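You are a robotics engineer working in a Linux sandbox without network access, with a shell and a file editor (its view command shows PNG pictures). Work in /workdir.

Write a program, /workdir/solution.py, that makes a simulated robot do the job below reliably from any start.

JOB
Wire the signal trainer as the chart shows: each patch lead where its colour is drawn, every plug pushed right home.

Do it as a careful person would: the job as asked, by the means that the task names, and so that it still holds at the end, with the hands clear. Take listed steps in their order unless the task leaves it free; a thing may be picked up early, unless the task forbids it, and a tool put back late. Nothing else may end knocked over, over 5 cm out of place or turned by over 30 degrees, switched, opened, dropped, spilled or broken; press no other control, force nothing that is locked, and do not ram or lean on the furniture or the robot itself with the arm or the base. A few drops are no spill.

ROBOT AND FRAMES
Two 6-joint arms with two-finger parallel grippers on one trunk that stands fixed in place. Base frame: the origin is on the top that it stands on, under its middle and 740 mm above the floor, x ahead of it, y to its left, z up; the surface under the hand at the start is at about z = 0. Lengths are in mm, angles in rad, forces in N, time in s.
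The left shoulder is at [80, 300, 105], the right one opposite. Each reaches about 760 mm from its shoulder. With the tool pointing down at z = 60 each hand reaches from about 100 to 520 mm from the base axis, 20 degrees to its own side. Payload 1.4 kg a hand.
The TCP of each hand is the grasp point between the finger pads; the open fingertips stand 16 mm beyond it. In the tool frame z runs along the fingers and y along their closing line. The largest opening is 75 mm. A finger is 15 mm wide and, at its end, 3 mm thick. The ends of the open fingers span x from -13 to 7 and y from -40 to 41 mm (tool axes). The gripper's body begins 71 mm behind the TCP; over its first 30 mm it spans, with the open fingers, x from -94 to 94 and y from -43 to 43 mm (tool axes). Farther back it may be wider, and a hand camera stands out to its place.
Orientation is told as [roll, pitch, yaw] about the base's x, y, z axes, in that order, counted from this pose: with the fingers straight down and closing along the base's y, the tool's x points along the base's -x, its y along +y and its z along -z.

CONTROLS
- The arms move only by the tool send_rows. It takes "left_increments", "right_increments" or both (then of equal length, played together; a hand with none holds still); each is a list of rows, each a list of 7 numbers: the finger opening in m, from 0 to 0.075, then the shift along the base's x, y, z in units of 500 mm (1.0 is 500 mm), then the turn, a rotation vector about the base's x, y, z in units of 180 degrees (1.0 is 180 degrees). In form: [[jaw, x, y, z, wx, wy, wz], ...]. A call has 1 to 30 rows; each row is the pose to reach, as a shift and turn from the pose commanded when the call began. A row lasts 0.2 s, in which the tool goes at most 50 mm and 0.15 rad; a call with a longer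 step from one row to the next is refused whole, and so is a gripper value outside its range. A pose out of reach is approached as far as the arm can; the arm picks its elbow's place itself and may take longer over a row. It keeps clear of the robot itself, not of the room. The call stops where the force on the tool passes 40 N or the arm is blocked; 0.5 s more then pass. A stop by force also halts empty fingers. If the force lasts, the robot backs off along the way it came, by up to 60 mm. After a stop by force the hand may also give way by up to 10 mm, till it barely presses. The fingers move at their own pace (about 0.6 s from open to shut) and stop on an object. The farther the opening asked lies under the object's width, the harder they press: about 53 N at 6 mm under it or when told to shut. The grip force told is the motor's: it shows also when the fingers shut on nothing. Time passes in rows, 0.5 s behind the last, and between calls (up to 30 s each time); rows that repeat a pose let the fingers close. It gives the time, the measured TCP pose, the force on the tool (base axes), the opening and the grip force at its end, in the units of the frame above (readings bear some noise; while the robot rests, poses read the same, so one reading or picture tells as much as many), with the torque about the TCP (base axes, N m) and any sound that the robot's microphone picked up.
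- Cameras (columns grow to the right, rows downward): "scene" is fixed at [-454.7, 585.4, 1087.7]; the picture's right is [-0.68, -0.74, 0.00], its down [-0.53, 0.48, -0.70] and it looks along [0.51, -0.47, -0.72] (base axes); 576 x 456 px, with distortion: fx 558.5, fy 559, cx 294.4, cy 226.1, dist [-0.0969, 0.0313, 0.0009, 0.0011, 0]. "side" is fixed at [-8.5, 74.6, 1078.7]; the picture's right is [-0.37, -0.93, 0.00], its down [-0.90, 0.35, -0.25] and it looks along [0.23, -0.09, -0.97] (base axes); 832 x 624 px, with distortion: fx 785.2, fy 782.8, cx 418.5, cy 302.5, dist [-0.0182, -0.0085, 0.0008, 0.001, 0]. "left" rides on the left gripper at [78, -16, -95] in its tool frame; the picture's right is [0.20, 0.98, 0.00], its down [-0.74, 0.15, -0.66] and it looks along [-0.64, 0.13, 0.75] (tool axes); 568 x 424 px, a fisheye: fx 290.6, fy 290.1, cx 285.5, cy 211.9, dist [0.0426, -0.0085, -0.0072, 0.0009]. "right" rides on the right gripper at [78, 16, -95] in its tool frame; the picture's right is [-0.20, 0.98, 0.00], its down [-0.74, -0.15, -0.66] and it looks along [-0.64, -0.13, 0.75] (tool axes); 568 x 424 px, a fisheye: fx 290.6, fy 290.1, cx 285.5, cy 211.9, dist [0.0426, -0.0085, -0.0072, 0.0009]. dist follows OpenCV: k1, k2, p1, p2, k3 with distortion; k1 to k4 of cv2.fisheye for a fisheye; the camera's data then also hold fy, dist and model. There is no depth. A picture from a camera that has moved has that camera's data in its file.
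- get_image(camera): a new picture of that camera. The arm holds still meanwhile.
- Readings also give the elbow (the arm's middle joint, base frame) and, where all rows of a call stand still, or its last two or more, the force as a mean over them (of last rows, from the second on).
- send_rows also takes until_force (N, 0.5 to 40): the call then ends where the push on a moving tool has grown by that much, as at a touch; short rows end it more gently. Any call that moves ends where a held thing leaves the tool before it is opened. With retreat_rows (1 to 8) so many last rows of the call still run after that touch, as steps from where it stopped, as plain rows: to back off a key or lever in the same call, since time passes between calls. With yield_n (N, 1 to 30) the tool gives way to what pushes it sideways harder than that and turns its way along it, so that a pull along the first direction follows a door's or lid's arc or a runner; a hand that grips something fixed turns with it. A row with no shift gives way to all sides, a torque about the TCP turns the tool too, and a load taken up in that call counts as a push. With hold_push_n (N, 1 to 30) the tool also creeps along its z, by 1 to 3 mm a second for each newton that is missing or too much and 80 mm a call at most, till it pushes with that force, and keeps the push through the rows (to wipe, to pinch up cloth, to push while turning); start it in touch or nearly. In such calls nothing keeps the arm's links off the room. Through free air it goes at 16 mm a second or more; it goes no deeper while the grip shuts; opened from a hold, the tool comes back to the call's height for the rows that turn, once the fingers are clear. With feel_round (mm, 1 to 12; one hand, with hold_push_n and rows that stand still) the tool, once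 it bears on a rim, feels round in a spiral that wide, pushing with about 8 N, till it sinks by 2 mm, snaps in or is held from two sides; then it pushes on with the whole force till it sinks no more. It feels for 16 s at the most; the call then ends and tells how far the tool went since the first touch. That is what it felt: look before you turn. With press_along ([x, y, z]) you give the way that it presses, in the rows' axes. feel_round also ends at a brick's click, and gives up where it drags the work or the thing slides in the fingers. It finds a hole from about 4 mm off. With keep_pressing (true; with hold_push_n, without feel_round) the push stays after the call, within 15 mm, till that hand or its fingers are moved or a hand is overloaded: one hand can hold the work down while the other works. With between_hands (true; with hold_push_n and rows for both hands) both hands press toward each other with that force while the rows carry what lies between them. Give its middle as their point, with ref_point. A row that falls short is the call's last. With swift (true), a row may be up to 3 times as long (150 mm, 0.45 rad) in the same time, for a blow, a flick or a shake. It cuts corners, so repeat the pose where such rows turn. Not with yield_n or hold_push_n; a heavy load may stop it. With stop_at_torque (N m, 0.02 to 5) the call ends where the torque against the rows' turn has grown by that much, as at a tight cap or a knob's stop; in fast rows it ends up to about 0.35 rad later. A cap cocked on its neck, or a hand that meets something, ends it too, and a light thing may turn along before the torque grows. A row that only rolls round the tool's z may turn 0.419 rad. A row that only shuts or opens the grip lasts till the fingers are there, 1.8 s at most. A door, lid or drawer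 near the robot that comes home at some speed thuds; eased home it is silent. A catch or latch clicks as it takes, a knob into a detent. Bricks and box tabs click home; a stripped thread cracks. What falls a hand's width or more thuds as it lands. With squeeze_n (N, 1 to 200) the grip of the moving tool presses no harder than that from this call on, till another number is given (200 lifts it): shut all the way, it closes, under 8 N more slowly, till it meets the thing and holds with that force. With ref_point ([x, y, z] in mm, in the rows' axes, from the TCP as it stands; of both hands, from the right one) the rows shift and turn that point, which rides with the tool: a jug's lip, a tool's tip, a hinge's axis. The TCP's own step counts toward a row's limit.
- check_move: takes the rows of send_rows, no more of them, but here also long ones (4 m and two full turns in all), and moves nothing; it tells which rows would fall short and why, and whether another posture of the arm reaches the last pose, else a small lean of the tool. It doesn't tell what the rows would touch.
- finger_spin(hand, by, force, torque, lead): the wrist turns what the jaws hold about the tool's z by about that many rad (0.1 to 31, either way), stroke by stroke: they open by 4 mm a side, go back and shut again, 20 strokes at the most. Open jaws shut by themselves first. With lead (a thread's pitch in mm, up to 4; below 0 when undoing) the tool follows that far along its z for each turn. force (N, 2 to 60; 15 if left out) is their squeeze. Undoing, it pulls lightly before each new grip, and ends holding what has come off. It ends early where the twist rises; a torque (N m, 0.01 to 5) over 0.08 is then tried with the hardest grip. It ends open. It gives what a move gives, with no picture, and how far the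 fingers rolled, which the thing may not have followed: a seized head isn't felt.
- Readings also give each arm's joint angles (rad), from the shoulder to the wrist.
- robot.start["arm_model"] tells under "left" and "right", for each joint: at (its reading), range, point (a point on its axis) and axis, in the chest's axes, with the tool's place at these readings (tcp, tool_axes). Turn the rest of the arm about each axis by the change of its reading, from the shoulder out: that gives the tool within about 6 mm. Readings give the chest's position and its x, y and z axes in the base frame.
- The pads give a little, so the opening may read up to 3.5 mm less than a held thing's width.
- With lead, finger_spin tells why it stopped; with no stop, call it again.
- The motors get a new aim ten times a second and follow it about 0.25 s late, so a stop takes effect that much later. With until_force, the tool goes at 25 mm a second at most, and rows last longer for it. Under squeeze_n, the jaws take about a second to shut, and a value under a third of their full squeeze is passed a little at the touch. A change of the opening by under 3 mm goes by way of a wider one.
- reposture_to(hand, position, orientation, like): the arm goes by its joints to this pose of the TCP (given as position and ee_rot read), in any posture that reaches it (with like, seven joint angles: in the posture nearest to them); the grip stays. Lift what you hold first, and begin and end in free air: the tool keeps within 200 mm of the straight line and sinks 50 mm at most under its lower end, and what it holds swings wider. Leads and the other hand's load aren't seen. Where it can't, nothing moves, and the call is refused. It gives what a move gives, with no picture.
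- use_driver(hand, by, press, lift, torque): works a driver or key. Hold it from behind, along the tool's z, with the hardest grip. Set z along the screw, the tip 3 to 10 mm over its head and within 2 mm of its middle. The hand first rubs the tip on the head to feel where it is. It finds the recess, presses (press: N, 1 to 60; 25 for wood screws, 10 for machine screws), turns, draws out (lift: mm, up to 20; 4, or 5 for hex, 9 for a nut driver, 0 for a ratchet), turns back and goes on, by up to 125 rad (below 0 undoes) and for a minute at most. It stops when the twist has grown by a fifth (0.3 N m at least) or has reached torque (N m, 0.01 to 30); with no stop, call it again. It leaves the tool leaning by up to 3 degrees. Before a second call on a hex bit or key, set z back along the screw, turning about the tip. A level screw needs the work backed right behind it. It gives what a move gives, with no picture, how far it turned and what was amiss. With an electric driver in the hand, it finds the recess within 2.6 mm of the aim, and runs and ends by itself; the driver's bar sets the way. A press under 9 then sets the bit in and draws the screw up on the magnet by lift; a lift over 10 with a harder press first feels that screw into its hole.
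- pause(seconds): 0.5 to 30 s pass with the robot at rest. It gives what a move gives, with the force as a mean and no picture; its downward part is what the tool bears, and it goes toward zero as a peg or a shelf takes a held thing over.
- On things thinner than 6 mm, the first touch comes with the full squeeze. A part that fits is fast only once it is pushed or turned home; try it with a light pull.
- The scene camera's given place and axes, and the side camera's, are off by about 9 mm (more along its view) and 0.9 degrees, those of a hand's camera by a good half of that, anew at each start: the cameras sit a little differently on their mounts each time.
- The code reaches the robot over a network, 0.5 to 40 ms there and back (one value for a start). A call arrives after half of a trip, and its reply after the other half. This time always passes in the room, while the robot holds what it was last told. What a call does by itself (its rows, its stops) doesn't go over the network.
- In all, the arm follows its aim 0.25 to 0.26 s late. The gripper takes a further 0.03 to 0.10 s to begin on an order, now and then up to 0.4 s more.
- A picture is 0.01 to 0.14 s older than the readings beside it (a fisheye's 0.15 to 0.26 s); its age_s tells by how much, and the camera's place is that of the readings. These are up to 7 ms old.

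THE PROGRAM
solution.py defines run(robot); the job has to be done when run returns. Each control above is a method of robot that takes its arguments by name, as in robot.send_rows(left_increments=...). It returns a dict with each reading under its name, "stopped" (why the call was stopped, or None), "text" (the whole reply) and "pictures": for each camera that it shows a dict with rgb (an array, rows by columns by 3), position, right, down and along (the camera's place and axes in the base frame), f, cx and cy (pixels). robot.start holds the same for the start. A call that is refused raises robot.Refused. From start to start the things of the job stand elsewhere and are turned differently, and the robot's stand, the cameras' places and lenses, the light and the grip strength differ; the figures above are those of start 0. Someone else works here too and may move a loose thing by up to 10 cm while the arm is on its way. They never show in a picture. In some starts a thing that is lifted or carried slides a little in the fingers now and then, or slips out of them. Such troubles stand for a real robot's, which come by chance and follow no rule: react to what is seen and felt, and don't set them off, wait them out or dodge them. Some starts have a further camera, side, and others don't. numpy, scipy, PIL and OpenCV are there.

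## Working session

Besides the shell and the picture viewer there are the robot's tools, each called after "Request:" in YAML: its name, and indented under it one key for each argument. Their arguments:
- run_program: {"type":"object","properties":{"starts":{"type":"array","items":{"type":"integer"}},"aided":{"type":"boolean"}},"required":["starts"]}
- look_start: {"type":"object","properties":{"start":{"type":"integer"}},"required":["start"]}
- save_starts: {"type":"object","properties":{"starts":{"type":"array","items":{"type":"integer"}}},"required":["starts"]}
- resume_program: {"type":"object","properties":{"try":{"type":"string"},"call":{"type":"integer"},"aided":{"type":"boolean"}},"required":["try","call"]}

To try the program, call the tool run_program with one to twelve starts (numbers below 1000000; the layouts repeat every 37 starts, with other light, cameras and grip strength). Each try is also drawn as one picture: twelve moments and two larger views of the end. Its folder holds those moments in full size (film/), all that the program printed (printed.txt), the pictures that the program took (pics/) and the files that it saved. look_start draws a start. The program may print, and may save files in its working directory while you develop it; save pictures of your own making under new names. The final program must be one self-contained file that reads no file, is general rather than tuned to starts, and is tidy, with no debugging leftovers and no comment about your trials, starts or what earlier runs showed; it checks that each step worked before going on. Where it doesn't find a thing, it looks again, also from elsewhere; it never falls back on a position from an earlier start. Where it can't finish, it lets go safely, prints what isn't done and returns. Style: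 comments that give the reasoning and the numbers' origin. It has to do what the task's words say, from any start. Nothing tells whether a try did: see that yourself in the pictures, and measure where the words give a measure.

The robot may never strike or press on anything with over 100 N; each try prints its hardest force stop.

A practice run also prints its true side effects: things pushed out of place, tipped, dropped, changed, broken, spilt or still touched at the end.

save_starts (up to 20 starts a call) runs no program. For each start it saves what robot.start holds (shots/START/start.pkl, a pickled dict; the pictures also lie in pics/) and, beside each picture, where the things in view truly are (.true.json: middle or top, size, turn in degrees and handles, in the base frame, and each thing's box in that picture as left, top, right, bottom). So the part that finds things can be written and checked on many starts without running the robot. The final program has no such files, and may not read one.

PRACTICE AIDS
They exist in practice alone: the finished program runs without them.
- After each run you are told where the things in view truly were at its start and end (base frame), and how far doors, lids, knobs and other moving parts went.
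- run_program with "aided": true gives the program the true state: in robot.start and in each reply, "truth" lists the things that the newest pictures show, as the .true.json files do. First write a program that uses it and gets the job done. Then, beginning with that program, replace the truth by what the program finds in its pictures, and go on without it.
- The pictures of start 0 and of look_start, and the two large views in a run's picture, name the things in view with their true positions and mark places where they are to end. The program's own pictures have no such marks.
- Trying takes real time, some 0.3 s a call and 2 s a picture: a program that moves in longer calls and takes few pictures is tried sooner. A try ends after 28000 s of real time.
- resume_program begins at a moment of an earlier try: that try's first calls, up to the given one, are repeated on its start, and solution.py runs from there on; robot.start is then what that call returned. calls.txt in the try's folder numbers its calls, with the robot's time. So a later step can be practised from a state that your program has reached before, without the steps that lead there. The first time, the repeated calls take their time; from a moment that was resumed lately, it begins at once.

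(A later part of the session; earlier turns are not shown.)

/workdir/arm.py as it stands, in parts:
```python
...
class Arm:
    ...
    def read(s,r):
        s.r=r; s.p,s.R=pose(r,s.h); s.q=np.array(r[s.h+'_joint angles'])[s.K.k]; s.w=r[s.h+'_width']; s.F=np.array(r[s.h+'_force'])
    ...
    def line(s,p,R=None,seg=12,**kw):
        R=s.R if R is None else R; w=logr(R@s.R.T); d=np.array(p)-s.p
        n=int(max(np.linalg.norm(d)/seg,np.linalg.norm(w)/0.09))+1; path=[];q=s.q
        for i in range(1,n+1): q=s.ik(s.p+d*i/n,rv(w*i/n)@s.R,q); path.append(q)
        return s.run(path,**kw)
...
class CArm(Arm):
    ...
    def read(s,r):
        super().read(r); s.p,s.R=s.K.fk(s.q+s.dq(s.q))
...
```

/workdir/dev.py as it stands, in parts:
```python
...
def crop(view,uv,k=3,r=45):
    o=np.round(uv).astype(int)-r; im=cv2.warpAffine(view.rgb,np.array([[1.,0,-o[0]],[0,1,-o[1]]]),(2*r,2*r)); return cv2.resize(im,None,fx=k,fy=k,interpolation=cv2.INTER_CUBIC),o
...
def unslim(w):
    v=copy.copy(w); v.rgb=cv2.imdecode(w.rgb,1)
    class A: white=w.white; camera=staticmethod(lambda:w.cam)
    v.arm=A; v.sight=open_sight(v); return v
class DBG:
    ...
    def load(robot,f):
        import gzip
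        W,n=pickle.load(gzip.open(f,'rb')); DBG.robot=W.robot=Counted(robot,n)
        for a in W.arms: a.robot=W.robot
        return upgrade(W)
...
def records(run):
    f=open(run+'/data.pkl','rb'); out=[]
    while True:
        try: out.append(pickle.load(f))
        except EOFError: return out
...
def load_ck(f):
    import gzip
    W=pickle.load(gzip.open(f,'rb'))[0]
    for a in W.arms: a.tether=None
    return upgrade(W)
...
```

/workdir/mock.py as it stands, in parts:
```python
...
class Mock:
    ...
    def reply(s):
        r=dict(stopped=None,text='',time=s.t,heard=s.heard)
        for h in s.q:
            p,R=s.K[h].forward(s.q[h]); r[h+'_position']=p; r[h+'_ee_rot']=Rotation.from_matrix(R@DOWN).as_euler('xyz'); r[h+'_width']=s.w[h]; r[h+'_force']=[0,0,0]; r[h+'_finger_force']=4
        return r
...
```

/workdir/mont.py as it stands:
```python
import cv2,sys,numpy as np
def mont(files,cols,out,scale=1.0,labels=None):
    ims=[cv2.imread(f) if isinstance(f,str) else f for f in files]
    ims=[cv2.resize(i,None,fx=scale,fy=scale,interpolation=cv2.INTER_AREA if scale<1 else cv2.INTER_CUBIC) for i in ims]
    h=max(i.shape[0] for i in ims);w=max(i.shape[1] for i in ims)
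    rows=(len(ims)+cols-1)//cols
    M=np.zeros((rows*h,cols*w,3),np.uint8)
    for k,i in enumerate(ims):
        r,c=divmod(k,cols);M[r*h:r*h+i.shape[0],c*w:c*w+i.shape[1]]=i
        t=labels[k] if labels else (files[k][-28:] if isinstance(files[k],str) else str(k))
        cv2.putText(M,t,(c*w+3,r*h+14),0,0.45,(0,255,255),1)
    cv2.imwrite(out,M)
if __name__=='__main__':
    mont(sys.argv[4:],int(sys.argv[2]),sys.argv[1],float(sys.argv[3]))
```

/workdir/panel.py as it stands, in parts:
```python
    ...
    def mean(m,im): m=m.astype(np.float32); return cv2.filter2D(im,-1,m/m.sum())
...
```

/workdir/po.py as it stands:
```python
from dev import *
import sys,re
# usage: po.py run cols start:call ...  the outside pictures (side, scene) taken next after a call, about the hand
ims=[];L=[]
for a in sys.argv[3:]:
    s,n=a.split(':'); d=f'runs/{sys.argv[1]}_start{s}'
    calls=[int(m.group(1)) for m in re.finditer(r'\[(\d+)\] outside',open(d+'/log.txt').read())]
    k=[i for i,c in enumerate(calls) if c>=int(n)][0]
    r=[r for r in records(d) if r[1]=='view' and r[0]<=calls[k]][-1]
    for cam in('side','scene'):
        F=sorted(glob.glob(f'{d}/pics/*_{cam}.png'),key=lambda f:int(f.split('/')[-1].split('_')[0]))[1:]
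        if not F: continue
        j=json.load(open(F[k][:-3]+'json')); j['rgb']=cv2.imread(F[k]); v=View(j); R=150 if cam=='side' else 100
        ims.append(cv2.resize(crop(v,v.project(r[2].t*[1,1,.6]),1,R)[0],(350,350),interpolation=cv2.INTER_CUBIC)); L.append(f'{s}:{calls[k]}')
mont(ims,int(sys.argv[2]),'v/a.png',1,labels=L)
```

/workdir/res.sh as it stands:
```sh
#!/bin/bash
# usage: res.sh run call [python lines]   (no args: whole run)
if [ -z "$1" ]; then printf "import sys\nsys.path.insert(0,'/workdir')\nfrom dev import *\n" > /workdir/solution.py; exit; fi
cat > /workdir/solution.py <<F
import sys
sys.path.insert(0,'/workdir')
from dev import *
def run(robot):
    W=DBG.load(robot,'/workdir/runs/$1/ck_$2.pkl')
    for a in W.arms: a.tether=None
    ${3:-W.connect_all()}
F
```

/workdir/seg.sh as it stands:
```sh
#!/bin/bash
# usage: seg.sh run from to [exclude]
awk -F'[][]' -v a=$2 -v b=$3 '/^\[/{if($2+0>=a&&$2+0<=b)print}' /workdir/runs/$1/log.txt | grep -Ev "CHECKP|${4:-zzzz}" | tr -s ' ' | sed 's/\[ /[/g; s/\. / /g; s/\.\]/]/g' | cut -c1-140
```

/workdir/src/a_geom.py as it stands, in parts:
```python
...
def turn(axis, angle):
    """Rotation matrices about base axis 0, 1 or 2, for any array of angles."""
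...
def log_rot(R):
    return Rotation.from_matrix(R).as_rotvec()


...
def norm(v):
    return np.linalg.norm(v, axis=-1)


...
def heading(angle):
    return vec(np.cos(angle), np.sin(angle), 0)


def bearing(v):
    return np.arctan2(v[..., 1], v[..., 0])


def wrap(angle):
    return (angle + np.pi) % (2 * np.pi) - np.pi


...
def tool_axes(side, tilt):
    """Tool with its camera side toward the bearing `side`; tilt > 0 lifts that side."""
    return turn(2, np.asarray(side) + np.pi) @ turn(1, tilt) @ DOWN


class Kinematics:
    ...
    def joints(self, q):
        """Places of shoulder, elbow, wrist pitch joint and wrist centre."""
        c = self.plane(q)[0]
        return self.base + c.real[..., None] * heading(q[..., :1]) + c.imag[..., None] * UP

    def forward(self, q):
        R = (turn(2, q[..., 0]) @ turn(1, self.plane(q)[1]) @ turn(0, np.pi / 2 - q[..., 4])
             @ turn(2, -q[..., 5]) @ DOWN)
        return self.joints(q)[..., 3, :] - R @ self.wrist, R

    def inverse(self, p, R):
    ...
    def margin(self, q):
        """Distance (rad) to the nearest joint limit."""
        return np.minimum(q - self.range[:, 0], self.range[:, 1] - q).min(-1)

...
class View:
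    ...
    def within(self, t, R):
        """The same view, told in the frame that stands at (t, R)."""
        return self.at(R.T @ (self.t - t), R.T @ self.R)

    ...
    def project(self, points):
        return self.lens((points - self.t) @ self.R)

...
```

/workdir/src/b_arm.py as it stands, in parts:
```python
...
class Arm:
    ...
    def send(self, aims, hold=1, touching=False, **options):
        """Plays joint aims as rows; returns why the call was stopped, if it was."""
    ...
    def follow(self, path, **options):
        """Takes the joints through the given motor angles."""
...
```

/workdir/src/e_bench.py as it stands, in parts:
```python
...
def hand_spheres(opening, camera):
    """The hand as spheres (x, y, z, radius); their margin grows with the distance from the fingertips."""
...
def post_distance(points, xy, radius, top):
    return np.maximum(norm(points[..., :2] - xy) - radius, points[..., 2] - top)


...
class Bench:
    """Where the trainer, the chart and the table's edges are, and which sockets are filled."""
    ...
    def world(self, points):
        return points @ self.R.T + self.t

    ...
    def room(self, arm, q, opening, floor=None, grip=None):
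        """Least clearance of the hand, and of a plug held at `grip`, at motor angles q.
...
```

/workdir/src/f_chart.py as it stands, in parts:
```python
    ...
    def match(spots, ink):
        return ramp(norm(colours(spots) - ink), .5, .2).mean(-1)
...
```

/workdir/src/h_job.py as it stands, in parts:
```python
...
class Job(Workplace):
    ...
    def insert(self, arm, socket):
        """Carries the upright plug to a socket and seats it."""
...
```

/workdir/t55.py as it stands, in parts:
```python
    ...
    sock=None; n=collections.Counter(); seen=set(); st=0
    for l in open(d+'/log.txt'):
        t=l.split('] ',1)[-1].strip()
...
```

```bash
cd /workdir && grep -E "joint 4 at|robot's b" runs/041_*/log.txt runs/038_*/log.txt | sed 's/runs\///; s/\/log.txt//; s/hand out of reach.*(row/(/' | cut -c1-130 | head -20; cat > t56.py <<'E'
from dev import *
for s,n,hand,pt in ((17,566,1,[-174.2,94.8,65]),(23,376,0,[-141,204,45]),(12,683,1,[69,-145,112]),(17,807,1,[2,-209,108]),(17,1129,1,[-159,-209,74]),(17,876,1,[*SOCKETS[7,:2],120])):
    F=sorted(glob.glob(f'runs/041_start{s}/ck_*.pkl'),key=lambda f:int(f.split('_')[-1][:-4]))
    W=load_ck(F[1]); a=W.arms[hand]; w=W.bench.world(np.array(pt,float))
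    print(s,n,w,a.kin.base,'r',norm((w-a.kin.base)[:2]).round(),'bear',bearing(w-a.kin.base)/DEG//1)
print(a.kin.links,a.kin.wrist,a.kin.range*100)
E
python3 t56.py
```

```text
041_start0:[695]     right ( 5: joint 4 at its end (1 is at the shoulder); short by 5.0 mm and 0.0 rad)
041_start12:[683]     right ( 11: joint 4 at its end (1 is at the shoulder); short by 3.0 mm and 0.052 rad)
041_start17:[566]     right ( 2: the arm would meet the robot's body; short by 7.0 mm and 0.017 rad)
041_start17:[875]     right ( 3: joint 4 at its end (1 is at the shoulder); short by 8.0 mm and 0.0 rad)
041_start20:[614]     right ( 5: joint 4 at its end (1 is at the shoulder); short by 5.0 mm and 0.0 rad)
041_start23:[375]     left ( 4: the arm would meet the robot's body; short by 4.0 mm and 0.0 rad)
041_start23:[376]     left ( 1: the arm would meet the robot's body; short by 10.0 mm and 0.017 rad)
041_start26:[108]     right ( 2: joint 4 at its end (1 is at the shoulder); short by 11.0 mm and 0.0 rad)
041_start5:[1283]     right ( 5: joint 4 at its end (1 is at the shoulder); short by 8.0 mm and 0.0 rad)
038_start2:[284]     left ( 5: joint 4 at its end (1 is at the shoulder); short by 6.0 mm and 0.0 rad)
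038_start8:[134]     right ( 5: joint 4 at its end (1 is at the shoulder); short by 8.0 mm and 0.0 rad)
17 566 [ 261.1 -300.7   65. ] [  59.9 -300.1    0. ] r 201.0 bear -1.0
23 376 [212.2 138.2  45. ] [ 60.  299.9   0. ] r 222.0 bear -47.0
12 683 [ 437.  -494.8  112. ] [  60. -300.    0.] r 424.0 bear -28.0
17 807 [ 428.6 -609.4  108. ] [  59.9 -300.1    0. ] r 481.0 bear -40.0
17 1129 [ 267.6 -604.8   74. ] [  59.9 -300.1    0. ] r 369.0 bear -56.0
17 876 [ 429.1 -522.9  120. ] [  59.9 -300.1    0. ] r 431.0 bear -32.0
[ 20.+104.8j  -0.+264.j  245. +60.j   -0. -74.1j] [ -43.9    0.  -166.2] [[-258.3  301.9]
 [-153.6  205.9]
 [  60.   305.4]
 [-153.6  153.6]
 [   3.5  310.7]
 [-205.9  205.9]]
```

```bash
cd /workdir && python3 po.py 041 4 17:807 17:876 17:1129 22:125 20:532 12:683
```

```text
(no output)
```

View /workdir/v/a.png

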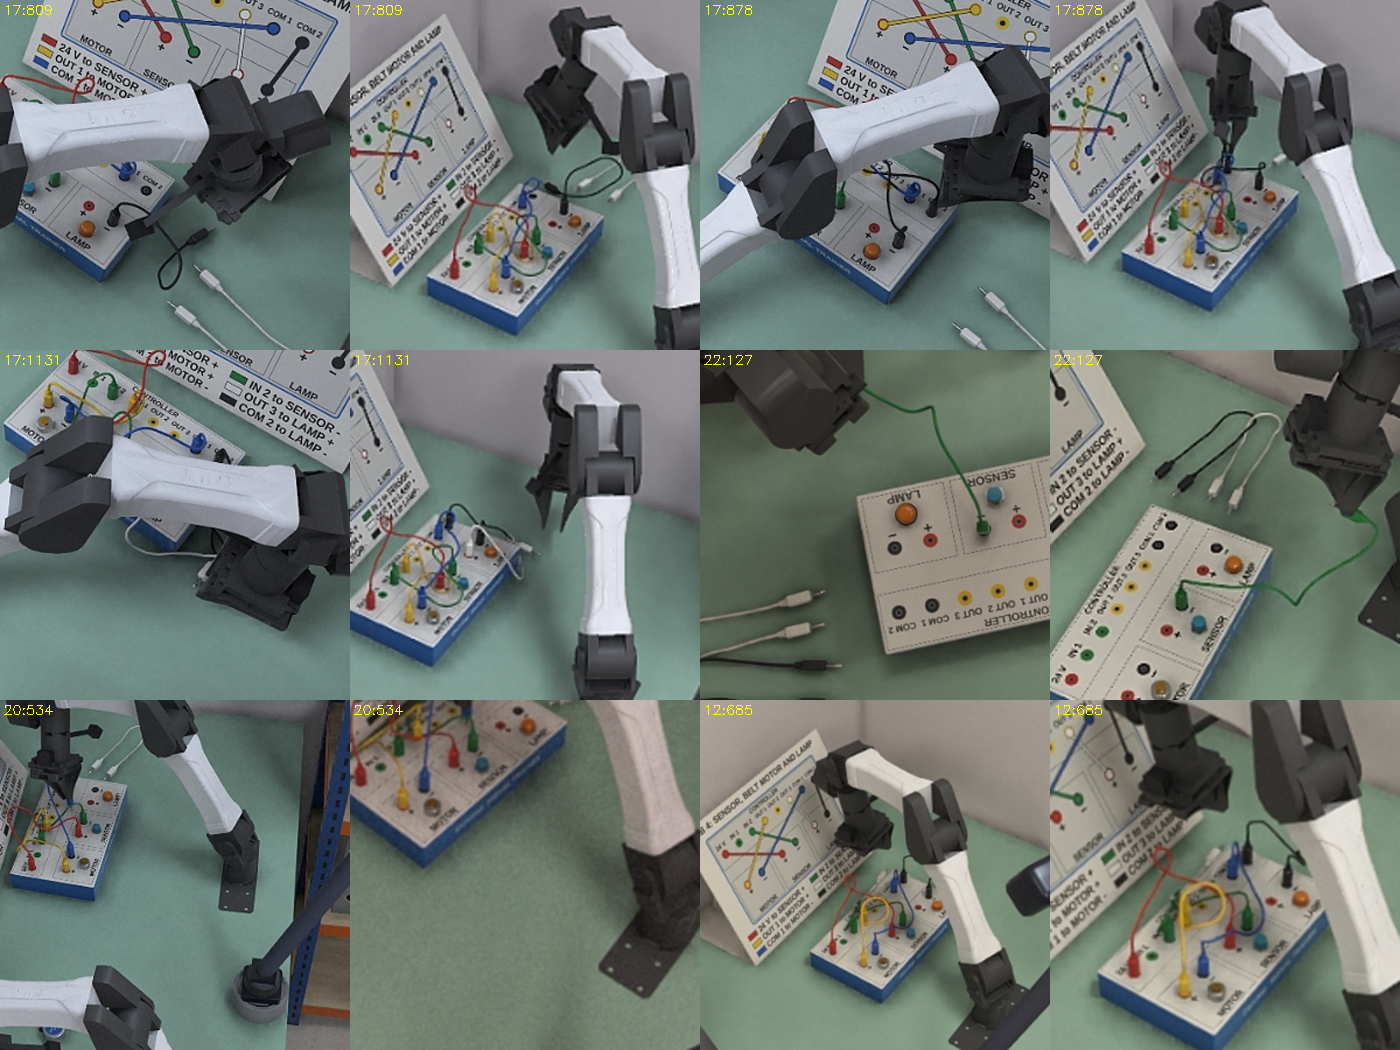

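```bash
cd /workdir && cat > solution.py <<'E'
import sys
sys.path.insert(0,'/workdir')
from dev import *
def run(robot):
    a=Arm(robot,'right'); rng=np.random.default_rng(int(abs(a.q).sum()*1e6)); out=[]
    p0,R0=a.kin.forward(a.q); B=Bench([a]); B.t=vec(2000,0,0)
    while len(out)<130:
        b=rng.uniform(-.9,1.2); p=a.kin.base+rng.uniform(130,300)*heading(b)+rng.uniform(20,230)*UP
        R=tool_axes(b+np.pi+rng.uniform(-2,2),rng.uniform(-50,50)*DEG); q=a.kin.inverse(p,R)
        if a.kin.margin(q)<.04: continue
        r=B.room(a,q,12,0.)
        if not -15<r<60: continue
        Q=np.linspace(a.q,q,5)[1:]; P,RR=a.kin.forward(Q)
        rows=np.c_[np.full(4,.012),(P-p0)/500,log_rot(RR@R0.T)/np.pi]
        try: t=robot.check_move(right_increments=rows.tolist())['text']
        except Exception as e: t='EXC '+str(e)
        out.append((q,r,t))
    pickle.dump((out,a.kin,a.mount.t),open('checks.pkl','wb'))
    f=open('log.txt','w')
    a.jaw=12.
    for q3 in (1.3,1.42,1.46,1.49,1.505,1.52,1.3):
        q=np.array([0,.35+.02*rng.normal(),1.45,q3,1.57+rng.uniform(-.3,.3),rng.uniform(-1,1)])
        a.follow([q],hold=0,touching=True); s1=(a.aim-a.q)*1e3; t=a.reply['text']
        a.send([a.aim],touching=True)
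        print(q3,s1.round(),((a.aim-a.q)*1e3).round(),a.force,a.stopped,'REACH' if 'reach' in t else '',file=f,flush=True)
E
```

```text
(no output)
```

Request:
run_program:
  starts: [0,3,17,23]
  aided: true

```text
start 0: the program ran to its end; ended at 20 s after 144 calls; force stops 0; side effects: none; picture: runs/042_start0/film.png
truly, at the start (base frame, mm): red patch lead middle [176.0, 173.0, 3.0]; red banana plug middle [140.0, 76.0, 6.0], turned -105.0 degrees; red banana plug middle [179.0, 69.0, 6.0], turned -107.0 degrees; green patch lead middle [174.0, -263.0, 3.0]; green banana plug middle [128.0, -171.0, 6.0], turned -65.0 degrees; green banana plug middle [166.0, -160.0, 6.0], turned -74.0 degrees; yellow patch lead middle [316.0, 271.0, 3.0]; yellow banana plug middle [323.0, 168.0, 6.0], turned -59.0 degrees; yellow banana plug middle [362.0, 178.0, 6.0], turned -78.0 degrees; white patch lead middle [393.0, -386.0, 4.0]; white banana plug middle [339.0, -294.0, 6.0], turned -90.0 degrees; white banana plug middle [378.0, -286.0, 6.0], turned 125.0 degrees; blue patch lead middle [456.0, 305.0, 3.0]; blue banana plug middle [407.0, 214.0, 6.0], turned -110.0 degrees; blue banana plug middle [445.0, 202.0, 6.0], turned -102.0 degrees; black patch lead middle [447.0, -365.0, 4.0]
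truly, at the end (base frame, mm): red patch lead middle [176.0, 173.0, 3.0]; red banana plug middle [140.0, 76.0, 6.0], turned -105.0 degrees; red banana plug middle [179.0, 69.0, 6.0], turned -107.0 degrees; green patch lead middle [174.0, -263.0, 3.0]; green banana plug middle [128.0, -171.0, 6.0], turned -65.0 degrees; green banana plug middle [166.0, -160.0, 6.0], turned -74.0 degrees; yellow patch lead middle [316.0, 271.0, 3.0]; yellow banana plug middle [323.0, 168.0, 6.0], turned -59.0 degrees; yellow banana plug middle [362.0, 178.0, 6.0], turned -78.0 degrees; white patch lead middle [393.0, -386.0, 4.0]; white banana plug middle [339.0, -294.0, 6.0], turned -90.0 degrees; white banana plug middle [378.0, -286.0, 6.0], turned 125.0 degrees; blue patch lead middle [456.0, 305.0, 3.0]; blue banana plug middle [407.0, 214.0, 6.0], turned -110.0 degrees; blue banana plug middle [445.0, 202.0, 6.0], turned -102.0 degrees; black patch lead middle [447.0, -365.0, 4.0]

start 3: the program ran to its end; ended at 20 s after 144 calls; force stops 0; side effects: none; picture: runs/042_start3/film.png
truly, at the start (base frame, mm): red patch lead middle [169.0, -90.0, 3.0]; red banana plug middle [130.0, -186.0, 6.0], turned -107.0 degrees; red banana plug middle [169.0, -194.0, 6.0], turned -109.0 degrees; green patch lead middle [144.0, -611.0, 3.0]; green banana plug middle [88.0, -524.0, 6.0], turned -59.0 degrees; green banana plug middle [125.0, -509.0, 6.0], turned -68.0 degrees; yellow patch lead middle [287.0, -18.0, 3.0]; yellow banana plug middle [257.0, -117.0, 6.0], turned -80.0 degrees; yellow banana plug middle [297.0, -121.0, 6.0], turned -99.0 degrees; white patch lead middle [263.0, -662.0, 3.0]; white banana plug middle [257.0, -558.0, 6.0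], turned -89.0 degrees; white banana plug middle [297.0, -564.0, 6.0], turned -98.0 degrees; blue patch lead middle [368.0, -24.0, 3.0]; blue banana plug middle [338.0, -123.0, 6.0], turned -99.0 degrees; blue banana plug middle [378.0, -127.0, 6.0], turned -91.0 degrees; black patch lead middle [424.0, -678.0, 3.0]
truly, at the end (base frame, mm): red patch lead middle [169.0, -90.0, 3.0]; red banana plug middle [130.0, -186.0, 6.0], turned -107.0 degrees; red banana plug middle [169.0, -194.0, 6.0], turned -109.0 degrees; green patch lead middle [144.0, -611.0, 3.0]; green banana plug middle [88.0, -524.0, 6.0], turned -59.0 degrees; green banana plug middle [125.0, -509.0, 6.0], turned -68.0 degrees; yellow patch lead middle [287.0, -18.0, 3.0]; yellow banana plug middle [257.0, -117.0, 6.0], turned -80.0 degrees; yellow banana plug middle [297.0, -121.0, 6.0], turned -99.0 degrees; white patch lead middle [263.0, -662.0, 3.0]; white banana plug middle [257.0, -558.0, 6.0], turned -89.0 degrees; white banana plug middle [297.0, -564.0, 6.0], turned -98.0 degrees; blue patch lead middle [368.0, -24.0, 3.0]; blue banana plug middle [338.0, -123.0, 6.0], turned -99.0 degrees; blue banana plug middle [378.0, -127.0, 6.0], turned -91.0 degrees; black patch lead middle [424.0, -678.0, 3.0]

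start 17: the program ran to its end; ended at 19 s after 144 calls; force stops 0; side effects: none; picture: runs/042_start17/film.png
truly, at the start (base frame, mm): red patch lead middle [288.0, -74.0, 3.0]; red banana plug middle [302.0, -177.0, 6.0], turned -76.0 degrees; red banana plug middle [340.0, -164.0, 6.0], turned -78.0 degrees; green patch lead middle [220.0, -688.0, 3.0]; green banana plug middle [254.0, -590.0, 6.0], turned -110.0 degrees; green banana plug middle [288.0, -610.0, 6.0], turned -119.0 degrees; yellow patch lead middle [425.0, -86.0, 3.0]; yellow banana plug middle [396.0, -185.0, 6.0], turned -80.0 degrees; yellow banana plug middle [436.0, -189.0, 6.0], turned -98.0 degrees; white patch lead middle [397.0, -753.0, 3.0]; white banana plug middle [362.0, -655.0, 6.0], turned -72.0 degrees; white banana plug middle [401.0, -650.0, 6.0], turned -81.0 degrees; blue patch lead middle [520.0, -107.0, 3.0]; blue banana plug middle [479.0, -202.0, 6.0], turned -106.0 degrees; blue banana plug middle [518.0, -210.0, 6.0], turned -97.0 degrees; black patch lead middle [495.0, -748.0, 3.0]
truly, at the end (base frame, mm): red patch lead middle [288.0, -74.0, 3.0]; red banana plug middle [302.0, -177.0, 6.0], turned -76.0 degrees; red banana plug middle [340.0, -164.0, 6.0], turned -78.0 degrees; green patch lead middle [220.0, -688.0, 3.0]; green banana plug middle [254.0, -590.0, 6.0], turned -110.0 degrees; green banana plug middle [288.0, -610.0, 6.0], turned -119.0 degrees; yellow patch lead middle [425.0, -86.0, 3.0]; yellow banana plug middle [396.0, -185.0, 6.0], turned -80.0 degrees; yellow banana plug middle [436.0, -189.0, 6.0], turned -98.0 degrees; white patch lead middle [397.0, -753.0, 3.0]; white banana plug middle [362.0,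 -655.0, 6.0], turned -72.0 degrees; white banana plug middle [401.0, -650.0, 6.0], turned -81.0 degrees; blue patch lead middle [520.0, -107.0, 3.0]; blue banana plug middle [479.0, -202.0, 6.0], turned -106.0 degrees; blue banana plug middle [518.0, -210.0, 6.0], turned -97.0 degrees; black patch lead middle [495.0, -748.0, 3.0]

start 23: the program ran to its end; ended at 20 s after 144 calls; force stops 0; side effects: none; picture: runs/042_start23/film.png
truly, at the start (base frame, mm): red patch lead middle [154.0, 212.0, 3.0]; red banana plug middle [178.0, 111.0, 6.0], turned -71.0 degrees; red banana plug middle [215.0, 128.0, 6.0], turned -73.0 degrees; green patch lead middle [202.0, -370.0, 3.0]; green banana plug middle [243.0, -274.0, 6.0], turned -115.0 degrees; green banana plug middle [276.0, -297.0, 6.0], turned -124.0 degrees; yellow patch lead middle [298.0, 281.0, 3.0]; yellow banana plug middle [324.0, 181.0, 6.0], turned -49.0 degrees; yellow banana plug middle [360.0, 198.0, 6.0], turned -68.0 degrees; white patch lead middle [376.0, -394.0, 3.0]; white banana plug middle [343.0, -296.0, 6.0], turned -73.0 degrees; white banana plug middle [383.0, -291.0, 6.0], turned -82.0 degrees; blue patch lead middle [431.0, 240.0, 3.0]; blue banana plug middle [415.0, 138.0, 6.0], turned -91.0 degrees; blue banana plug middle [455.0, 140.0, 6.0], turned -82.0 degrees; black patch lead middle [437.0, -354.0, 3.0]
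truly, at the end (base frame, mm): red patch lead middle [154.0, 212.0, 3.0]; red banana plug middle [178.0, 111.0, 6.0], turned -71.0 degrees; red banana plug middle [215.0, 128.0, 6.0], turned -73.0 degrees; green patch lead middle [202.0, -370.0, 3.0]; green banana plug middle [243.0, -274.0, 6.0], turned -115.0 degrees; green banana plug middle [276.0, -297.0, 6.0], turned -124.0 degrees; yellow patch lead middle [298.0, 281.0, 3.0]; yellow banana plug middle [324.0, 181.0, 6.0], turned -49.0 degrees; yellow banana plug middle [360.0, 198.0, 6.0], turned -68.0 degrees; white patch lead middle [376.0, -394.0, 3.0]; white banana plug middle [343.0, -296.0, 6.0], turned -73.0 degrees; white banana plug middle [383.0, -291.0, 6.0], turned -82.0 degrees; blue patch lead middle [431.0, 240.0, 3.0]; blue banana plug middle [415.0, 138.0, 6.0], turned -91.0 degrees; blue banana plug middle [455.0, 140.0, 6.0], turned -82.0 degrees; black patch lead middle [437.0, -354.0, 3.0]
```

```bash
cd /workdir && ./res.sh && cat runs/042_start{0,17}/log.txt | cut -c1-150; cat > t57.py <<'E'
from dev import *
D=[]
for f in glob.glob('runs/042_*/checks.pkl'):
    out,kin,cam=pickle.load(open(f,'rb')); D+=[(q,r,t,kin,cam) for q,r,t in out]
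import re
C=collections.Counter(re.sub(r'[\d.]+','#',t)[:150] for q,r,t,*_ in D)
for k,v in C.most_common(6): print(v,k)
E
python3 t57.py | head -20
```

```text
1.3 [-10. -22.  21. -29. -27. -22.] [-10. -22.  19. -14. -15. -12.] [6.8 0.4 2.9] False 
1.42 [ -7.  16.  14.  16.  37. -11.] [ -6.  16.  15.  11.  17. -10.] [0.  1.1 2.5] False 
1.46 [  5.  17.   9.  17. -24.  30.] [  5.  16.  10.  12. -14.   7.] [ 0.3 -1.4  1.2] False 
1.49 [ -6.  25. -23.  19. -22. -39.] [ -6.  24. -22.  17. -15. -15.] [-7.3  1.7 -2.4] False 
1.505 [  6. -22. -18.  20.  32. -25.] [  5. -24. -14.  16.  15.  -7.] [ 1.2 -0.8 -2.7] False 
1.52 [ -6. -27. -16.  15.  14.  22.] [ -6. -28. -14.  13.  14.  14.] [ 1.1  0.1 -2. ] False 
1.3 [  6. -26. -10. -18. -27. -24.] [  5. -27.  -9. -17. -16.  -9.] [ 0.2 -1.  -2.5] False 
1.3 [ -8. -27.  23. -22.  13. -24.] [ -7. -28.  23. -17.  11. -13.] [8.  2.5 3.1] False 
1.42 [  5.  17.  19.  16. -16. -22.] [  5.  17.  18.  11. -12. -11.] [-1.1 -1.   2.4] False 
1.46 [ -6. -28.  11.  13. -24. -31.] [ -5. -29.  14.   9. -15. -12.] [5.8 1.2 0.9] False 
1.49 [ 6. 21.  9. 17. 24. 33.] [ 6. 20.  9. 15. 11. 11.] [-0.8 -0.3  2.5] False 
1.505 [ -5.  20. -21.  18. -32. -15.] [ -6.  20. -21.  18. -15. -12.] [-6.7  2.  -3.4] False 
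1.52 [  5. -25. -14.  19.  21.  40.] [  5. -20. -14.  18.  13.  13.] [ 2.2 -1.2 -1. ] False 
1.3 [ -6.  15.  -8. -26. -20. -33.] [ -6.  15.  -8. -18. -17. -14.] [-5.8  1.7 -1.3] False 
507 every row is in reach
13 right hand would fall short: row # (row #: the arm would meet the robot's body; short by # mm and # rad; no clear posture reaches the last pose from h
```

```bash
cd /workdir && cat >> t57.py <<'E'
bad=np.array(['short' in d[2] for d in D]); Q=np.array([d[0] for d in D]); r=np.array([d[1] for d in D]); kin=D[0][3]; cam=D[0][4]
p,R=kin.forward(Q); J=kin.joints(Q)
for i in np.where(bad)[0]:
    c=p[i]+R[i]@cam
    print((Q[i]*100).round(),'room %.0f'%r[i],'tcp r %.0f z %.0f'%(norm((p[i]-kin.base)[:2]),p[i,2]),'cam r %.0f z %.0f'%(norm((c-kin.base)[:2]),c[2]),re.findall(r'row \d|by [\d.]+ mm',D[i][2])[:3])
print('ok with room<0',((r<0)&~bad).sum(), 'of',(r<0).sum())
E
python3 t57.py | tail -16
```

```text
507 every row is in reach
13 right hand would fall short: row # (row #: the arm would meet the robot's body; short by # mm and # rad; no clear posture reaches the last pose from h
[ 57. -88. 249.  72. 146. -10.] room -2 tcp r 208 z 127 cam r 83 z 135 ['row 4', 'row 4', 'by 6.0 mm']
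[ 62. -70. 247.  96. 131. -53.] room -15 tcp r 164 z 80 cam r 64 z 129 ['row 4', 'row 4', 'by 14.0 mm']
[-14. -34. 250.  81. 151. -36.] room -8 tcp r 170 z 23 cam r 78 z 102 ['row 4', 'row 4', 'by 11.0 mm']
[ 61. -47. 252.  69. 155.  -6.] room -0 tcp r 201 z 43 cam r 91 z 100 ['row 4', 'row 4', 'by 9.0 mm']
[ 91. -57. 257. 116. 168. 177.] room 6 tcp r 131 z 36 cam r 196 z 122 ['row 4', 'row 4', 'by 20.0 mm']
[-80. -96. 241.  95. 141. -17.] room -13 tcp r 172 z 142 cam r 48 z 156 ['row 4', 'row 4', 'by 9.0 mm']
[  20.  -53.  257.  114.  137. -174.] room 10 tcp r 131 z 29 cam r 168 z 108 ['row 4', 'row 4', 'by 6.0 mm']
[ 65. -55. 252. 118. 151. 139.] room 13 tcp r 131 z 52 cam r 178 z 152 ['row 4', 'row 4', 'by 14.0 mm']
[-18. -84. 267.  59. 173.  18.] room 2 tcp r 201 z 66 cam r 89 z 84 ['row 4', 'row 4', 'by 12.0 mm']
[-164.   -1.  252.  100.  112.   85.] room 12 tcp r 149 z 22 cam r 169 z 145 ['row 4', 'row 4', 'by 9.0 mm']
[ 120.  -47.  248.  115.  136. -167.] room 30 tcp r 147 z 44 cam r 174 z 121 ['row 4', 'row 4', 'by 8.0 mm']
[ 70. -79. 271.  81. 178.  44.] room -3 tcp r 144 z 27 cam r 73 z 77 ['row 4', 'row 4', 'by 22.0 mm']
[ 83. -76. 274.  55. 194.  48.] room 23 tcp r 194 z 37 cam r 107 z 59 ['row 4', 'row 4', 'by 8.0 mm']
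ok with room<0 20 of 26
```

```bash
cd /workdir && python3 - <<'E'
from dev import *
print(SOCKETS[:,:2].round().astype(int).tolist(), KNOBS, CASE)
E
grep -h "hover" runs/041_*/log.txt | wc -l; for s in 0 1 5 6 12 14 15 17 20 22 23 26; do awk -v s=$s '/== PLAN/{c=$4" "$5" "$6" "$11} /\] hover/{if(c~/blue 6/)print s,c,$0}' runs/041_start$s/log.txt | tr -s ' ' | cut -c1-130; done; ./seg.sh 041_start20 499 533 "down|plugs|outside|pivot " | head -14
```

```text
[[0, 122], [0, 88], [0, 52], [0, 18], [0, -18], [0, -52], [0, -88], [0, -122], [-67, 114], [-67, 76], [-67, 19], [-67, -19], [-67, -76], [-67, -114]] [[-100.   95.]
 [-100.    0.]
 [-100.  -95.]] [[-129.  -143.5    0. ]
 [  38.5  143.5   51. ]]
146
0 blue 6 right -50.23 [680] hover [-1.4 3.1 0.2] side -41.51 wound, spare [145.8 71.4]
1 blue 6 right -50.24 [980] hover [ 3.2 0.5 12.6] side -67.31 wound, spare [180.9 24.3]
1 blue 6 right -50.21 [1057] hover [-1.6 1.8 -1. ] side -57.31 wound, spare [167.5 53.2]
5 blue 6 right -54.92 [1265] hover [-3.3 1.9 3.6] side -86.58 wound, spare [197.6 25.6]
6 blue 6 right -54.93 [636] hover [-19.3 11.8 -5.8] side -47.55 wound, spare [154.5 64.6]
6 blue 6 right -54.89 [876] hover [-4.1 0.7 -0.5] side -35.26 wound, spare [145.7 62.3]
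12 blue 6 right -59.84 [499] hover [-3.3 -1.1 4.4] side 246.79 wound, spare [224.3 -4.6]
14 blue 6 right -54.97 [598] hover [-2.4 2.1 3.6] side 163.78 wound, spare [-51.7 77.4]
15 blue 6 right -50.1 [503] hover [-1.3 2.1 0.1] side 174.83 wound, spare [-57.9 81.7]
17 blue 6 right 93.26 [705] hover [ 2.3 0.5 -1.7] side 74.74 wound, spare [-141.5 35.4]
20 blue 6 right 64.96 [597] hover [0.5 3.5 3.9] side 75.86 wound, spare [-142.5 37.9]
22 blue 6 left 89.91 [536] hover [-4.2 2.1 -3.9] side 165.93 wound, spare [126.9 64.7]
23 blue 6 right -50.12 [786] hover [ 0.2 2.8 -2.8] side -63.48 wound, spare [175.7 49.4]
26 blue 6 right -54.8 [454] hover [-5.2 -1.5 -2.2] side 154.11 wound, spare [-43.3 81. ]
[501] plans right M 0.6/14.2
[501] == PLAN blue 6 right cost 0.59 14.16 slant -54.6 at [35.1 197.8 6.7] open 28.0 roll -9.95
[501] travel right way 0 0 to [22.8 197 48.4]
[509] gripped [0.6 0.5 -0.4] 12.5 7.3
[511] taken [-3.1 0 16.7] -55 truth [-1.8 1.4 16.5] -55
[511] travel right way 110 0 to [-166.4 126 66.1]
[523] pivoted at [-139.6 126 89.3] wound, spare [148.4 114.7]
[524] held [8.4 0 14.9] 20 -> [9.6 0.1 15.3] 21 sc 53 far 54@21 w 11.7 truth [9.3 -0.9 18 ] 17
[525] travel right spare -3 to [0.9 -84.1 118.8]
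[532] == SNAG 1 6 [49 -11 30 96 55 -7] tcp [-27 -46 102] F [-16.1 17 -9.7]
```

```bash
cd /workdir && cat >> t57.py <<'E'
a=load_ck('runs/041_start17/'+sorted(os.listdir('runs/041_start17'))[2]).arms[1] if 0 else None
S=hand_spheres(12,cam); P=p[:,None]+S[:,:3]@inv(R)
for top in (150,170,190):
  d=(post_distance(P,kin.base[:2],0,top-50)*0+np.hypot(norm(P[...,:2]-kin.base[:2]),np.maximum(P[...,2]-top+50,0))-S[:,3]).min(1)
  print(top,np.sort(d[bad]).round(),'ok with d<70,80,90,100',[((d<t)&~bad&(r>0)).sum() for t in (70,80,90,100)])
print('elbow>2.45 ok',((Q[:,2]>2.45)&~bad&(r>0)).sum(),len(Q))
E
python3 t57.py | tail -4
```

```text
150 [48. 49. 50. 53. 63. 64. 64. 72. 76. 79. 83. 96. 98.] ok with d<70,80,90,100 [np.int64(5), np.int64(20), np.int64(55), np.int64(95)]
170 [34. 41. 50. 53. 58. 63. 64. 71. 75. 77. 83. 93. 98.] ok with d<70,80,90,100 [np.int64(15), np.int64(40), np.int64(80), np.int64(135)]
190 [24. 40. 50. 53. 56. 63. 64. 71. 75. 77. 83. 93. 98.] ok with d<70,80,90,100 [np.int64(25), np.int64(55), np.int64(106), np.int64(159)]
elbow>2.45 ok 55 520
```

```bash
cd /workdir && cat > t58.py <<'E'
from dev import *
import re,sys
rows=[]
for d in sorted(glob.glob('runs/03[78]_*')+glob.glob('runs/041_*')):
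    L=open(d+'/log.txt').read().split('\n'); first={}; ev=[]
    for l in L:
        m=re.match(r'\[(\d+)\] == PLAN (\w+) (\d+) (\w+) .*slant (\S+) at \[(.*?)\]',l)
        if m: plan=(m[2],int(m[3]),m[4],float(m[5]),np.array(m[6].split(),float))
        m=re.match(r'\[(\d+)\] hover .*side (\S+) wound, spare \[(.*?)\]',l)
        if m: hov=(float(m[2]),float(m[3].split()[0]))
        m=re.match(r'\[(\d+)\] == SEATED (\w+) (\d+)',l)
        if m and m[2]==plan[0] and int(m[3])==plan[1]:
            if m[2] not in first: first[m[2]]=(int(m[3]),hov,plan)
            elif first[m[2]][0]!=int(m[3]) and m[2] not in [e[1] for e in ev]: ev.append((int(m[1]),m[2],first[m[2]],int(m[3]),hov,plan))
    if not ev: continue
    R=[r for r in records(d) if r[1]=='view' and r[2].truth]
    for n,c,(s1,h1,p1),s2,(side,wound),plan in ev:
        a=bearing(plan[4]-SOCKETS[s1]); cc=bearing(SOCKETS[s2]-SOCKETS[s1]); T=wrap(a-cc)/DEG-wound
        z=[]
        for r in R:
            if r[0]>n+2:
                t=[t for t in r[2].truth if t['name']==c+' patch lead']
                if t: z.append(t[0]); 
                if t: break
        if not z: continue
        if not rows: print(z[0])
        m=(np.array(z[0]['centre'])-r[3])@turn(2,r[4])-(SOCKETS[s1]+SOCKETS[s2])/2; m=m@turn(2,cc)
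        rows.append((c,T,wound,m,d[5:],s1,z[0].get('size')))
pickle.dump(rows,open('twists.pkl','wb'))
for c in ('green','yellow','red','blue'):
    print(c)
    print('; '.join('%s T%d w%d z%d y%d'%(r[4].replace('_start',':')[1:],r[1],r[2],r[3][2],r[3][1]) for r in sorted([r for r in rows if r[0]==c],key=lambda r:r[1])))
E
python3 t58.py | cut -c1-1500
```

```text
{'name': 'green patch lead', 'centre': [325.0, -4.0, 89.0], 'corners': [[292.0, -70.0, 110.0], [307.0, -72.0, 110.0], [358.0, 25.0, 111.0], [320.0, 54.0, 98.0]], 'top_z': 114.0}
green
38:9 T-332 w153 z39 y45; 38:5 T-321 w141 z35 y40; 38:18 T-315 w151 z39 y42; 37:18 T-306 w139 z33 y38; 41:17 T-305 w150 z63 y43; 37:2 T-303 w133 z28 y33; 38:8 T-297 w127 z31 y-18; 37:8 T-287 w119 z30 y-11; 41:12 T-217 w39 z26 y-22; 38:11 T-210 w47 z26 y-11; 37:11 T-206 w49 z27 y-12; 41:20 T-206 w32 z32 y-21; 38:4 T-205 w29 z28 y-10; 37:24 T-204 w32 z26 y8; 37:4 T-202 w25 z32 y-4; 38:24 T-201 w31 z27 y-4; 41:23 T-176 w30 z48 y54; 41:15 T-158 w34 z96 y13; 41:26 T-157 w35 z89 y40; 37:9 T-51 w-127 z46 y-57; 37:1 T-20 w166 z21 y-4; 37:25 T-19 w174 z45 y55; 38:25 T-1 w175 z60 y51; 37:0 T8 w138 z38 y27; 38:0 T9 w136 z39 y29; 41:0 T10 w137 z39 y31; 41:1 T22 w136 z56 y33; 41:5 T28 w149 z37 y35; 38:19 T29 w139 z35 y32; 37:19 T30 w141 z33 y33; 38:2 T32 w133 z57 y37; 38:1 T34 w136 z39 y13; 41:22 T38 w125 z29 y7; 37:5 T39 w137 z36 y37; 41:6 T279 w-133 z32 y18; 41:14 T432 w-266 z34 y-29
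yellow
41:22 T-178 w122 z96 y17; 41:17 T-87 w217 z30 y-24; 38:9 T-33 w205 z28 y27; 37:25 T0 w-175 z29 y22; 38:11 T64 w23 z36 y39; 37:19 T64 w32 z81 y59; 38:8 T68 w107 z39 y22; 37:8 T68 w106 z36 y22; 38:19 T68 w31 z77 y60; 37:11 T74 w14 z36 y37; 41:14 T74 w-1 z38 y20; 41:12 T85 w3 z93 y11; 41:26 T90 w14 z42 y49; 41:1 T91 w-241 z27 y-20; 37:0 T92 w16 z86 y-38; 41:0 T93 w16 z63 y-50; 41:5 T94 w4 z69 y-50; 41:23 T97 w20 z51 y-43; 37:24 T97 w24 z42 y-25; 41:15 T98 w0 z57 y43; 41:6 T115 w4 z55 y-35; 37:4 T136 w-45 z55 y57; 38:24 T138 w-52 z78 y-45; 37:18 T187 w-39 z77 y-40; 37:9 T326 w-155 z30 y23; 41:20 T371 w-198 z32 y38
red
41:22 T-249 w129 z31 y-30; 41:23 T-242 w147 z32 y-24; 37:11 T-235 w131 z51 y43; 41:17 T-224 w129 z71 y49; 41:14 T-224 w124 z29 y-16; 37:5 T-223 w130 z38 y-34; 37:9 T-220 w130 z47 y51; 41:6 T-216 w129 z34 y-19; 41:12 T-211 w119 z69 y43; 41:26 T-208 w115 z27 y-18; 37:19 T-206 w120 z63 y56; 41:1 T-204 w119 z36 y-19; 41:15 T-199 w111 z68 y42; 37:18 T-198 w120 z32 y-34; 37:24 T16 w31 z30 y6; 37:4 T38 w25 z34 y-23; 37:8 T187 w-124 z55 y-35; 41:20 T214 w-131 z55 y-45; 37:2 T256 w-168 z82 y-37; 41:0 T273 w-173 z65 y-20
blue
41:5 T-364 w197 z60 y10; 41:23 T-332 w175 z57 y25; 41:1 T-279 w167 z38 y-11; 41:6 T-267 w145 z59 y32; 37:11 T-117 w113 z57 y17; 41:12 T-116 w224 z32 y-25; 41:22 T-50 w126 z36 y8; 41:0 T-12 w145 z34 y-26; 41:20 T7 w-142 z43 y20; 37:24 T15 w91 z43 y48; 37:8 T20 w100 z47 y25; 37:4 T40 w68 z50 y62; 41:17 T78 w-141 z53 y0; 41:26 T145 w-43 z38 y33; 41:14 T145 w-51 z52 y-30; 41:15 T160 w-57 z58 y19; 37:25 T165 w-32 z56 y23; 37:19 T168 w-57 z64 y40; 37:9 T238 w-126 z32 y-25
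```

```bash
cd /workdir && cat > pq.py <<'E'
from dev import *
import sys
# usage: pq.py run cols start:call ...  crop of the hand picture about the panel's middle
ims=[];L=[]
for a in sys.argv[3:]:
    s,n,*k=a.split(':'); d=f'runs/{sys.argv[1]}_start{s}'
    R=[r for r in records(d) if r[1]=='view' and r[0]>=int(n) and r[2].t[2]>200]
    r=R[int(k[0]) if k else 0]; v=unslim(r[2]).within(r[3],turn(2,r[4]))
    ims.append(cv2.resize(crop(v,v.project(vec(-40,35,TOP+25)),3,115)[0][...,::-1].copy(),(460,460),interpolation=cv2.INTER_AREA)); L.append(f'{s}:{r[0]}')
mont(ims,int(sys.argv[2]),'v/a.png',1,labels=L)
E
python3 pq.py 041 3 0:1060:1 0:1060:3 0:1060:5 5:1040:0 5:1040:1 5:1040:2
```

```text
(no output)
```

View /workdir/v/a.png

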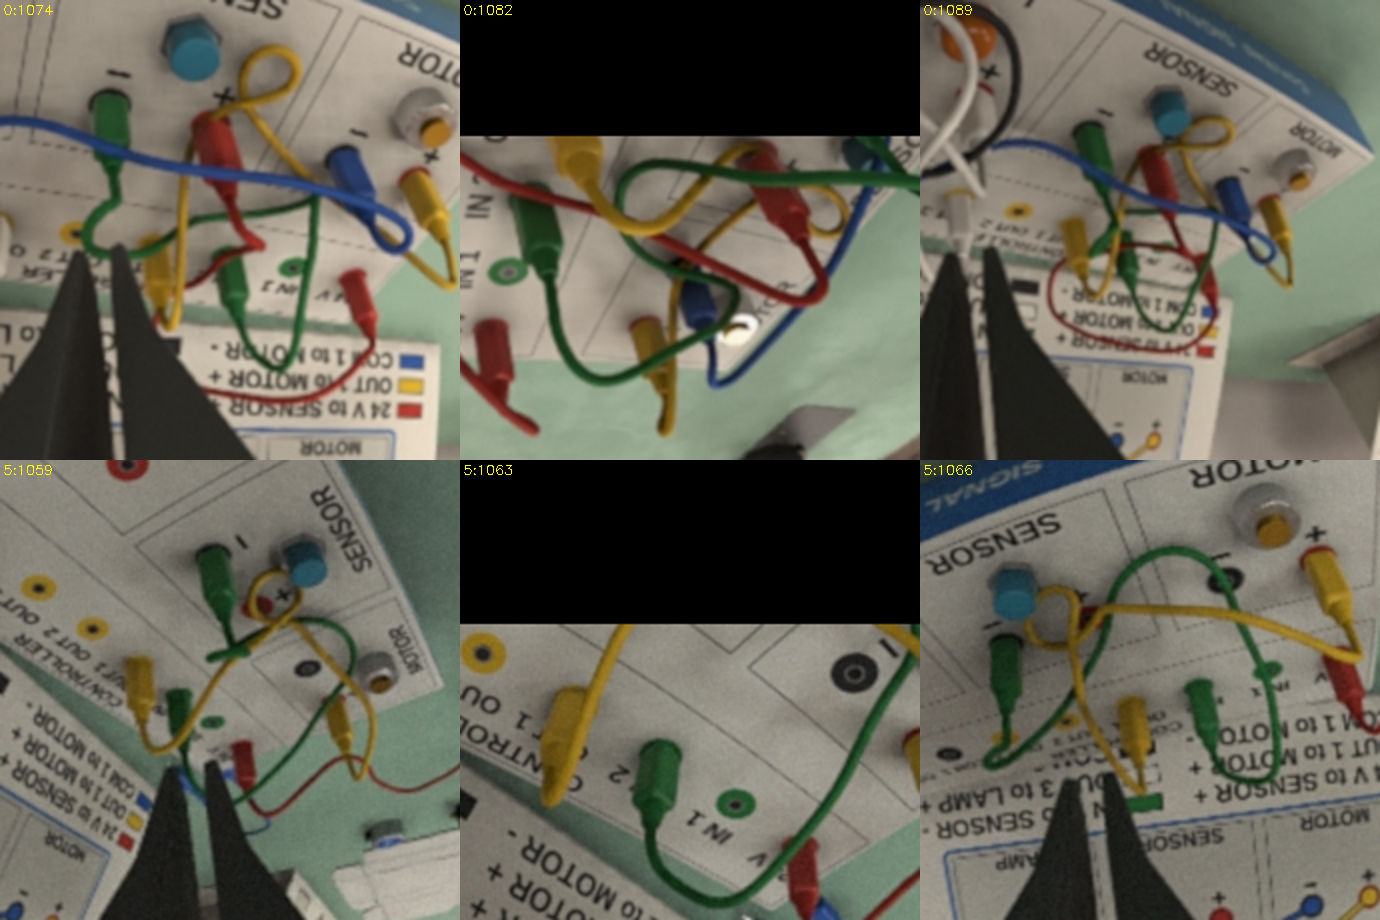

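```bash
cd /workdir && cat > t59.py <<'E'
from dev import *
import re,sys
rows=[]
for d in sorted(glob.glob('runs/03[678]_*')+glob.glob('runs/04[13-9]_*')):
    if not os.path.exists(d+'/data.pkl'): continue
    L=open(d+'/log.txt').read().split('\n'); first={}; ev=[]; plans=collections.Counter(); plan=None
    for l in L:
        m=re.match(r'\[(\d+)\] == MOVE (\w+)',l)
        if m: plans[m[2]]+=1
        m=re.match(r'\[(\d+)\] == PLAN (\w+) (\d+) (\w+) .*slant (\S+) at \[(.*?)\]',l)
        if m: plan=(m[2],int(m[3]),m[4],float(m[5]),np.array(m[6].split(),float),int(m[1])); plans[m[2]]+=1
        m=re.match(r'\[(\d+)\] hover .*side (\S+) wound, spare \[(.*?)\]',l)
        if m: hov=(float(m[2]),float(m[3].split()[0]))
        m=re.match(r'\[(\d+)\] == SEATED (\w+) (\d+)',l)
        if m and plan and m[2]==plan[0] and int(m[3])==plan[1]:
            if m[2] not in first: first[m[2]]=(int(m[3]),hov,plan)
            elif first[m[2]][0]!=int(m[3]) and m[2] not in [e[1] for e in ev]: ev.append((int(m[1]),m[2],first[m[2]],int(m[3]),hov,plan,plans[m[2]]))
    if not ev: continue
    R=[r for r in records(d) if r[1]=='view' and r[2].truth]
    st=d.split('start')[1]; T0={}
    for f in glob.glob(f'shots/{st}/pics/*.true.json'):
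        j=json.load(open(f)); j=j if isinstance(j,list) else j.get('things',j)
        for t in j:
            if 'plug' in t['name']: T0.setdefault(t['name'],set()).add(tuple(t['centre']))
            if 'lead' in t['name']: T0[t['name']]=np.array(t['centre'])
    for n,c,(s1,h1,p1),s2,h2,p2,np_ in ev:
        z=[(r,t) for r in R if r[0]>n+2 for t in r[2].truth if t['name']==c+' patch lead'][:1]
        P=np.array(list(T0.get(c+' banana plug',[])))
        if not z or len(P)!=2: continue
        r,t=z[0]; loc=lambda p:(np.array(p)-r[3])@turn(2,r[4]); P=loc(P); mid=loc(T0[c+' patch lead'])
        i=norm(P-p1[4]).argmin(); s=np.sign(np.cross(P.mean(0)-mid,P[1-i]-P[i])[2])
        cc=bearing(SOCKETS[s2]-SOCKETS[s1])/DEG
        n1=h1[0]+180*(p1[3]<0); n2=h2[0]+180*(p2[3]<0)
        f1=wrap((n1+90*s-cc)*DEG)/DEG; f2=wrap((n2-90*s-cc-180)*DEG)/DEG
        m=(loc(t['centre'])-(SOCKETS[s1]+SOCKETS[s2])/2)@turn(2,cc*DEG)
        rows.append((c,f1,f2,m,d[6:].replace('_start',':'),s1,t['top_z'],np_,h1[1],h2[1],n))
pickle.dump(rows,open('twists.pkl','wb'))
im=np.full((800,800,3),255,np.uint8)
cv2.line(im,(400,0),(400,800),(200,)*3);cv2.line(im,(0,400),(800,400),(200,)*3)
for r in rows:
    col={'green':(0,150,0),'yellow':(0,160,200),'red':(0,0,255),'blue':(255,0,0)}.get(r[0],(0,0,0))
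    cv2.putText(im,'%d%s'%(r[3][2],'?'*(r[7]>2)),(int(390+2.1*r[1]),int(405-2.1*r[2])),0,.4,col,1,cv2.LINE_AA)
cv2.imwrite('v/a.png',im); print(len(rows))
E
python3 t59.py
```

```text
111
```

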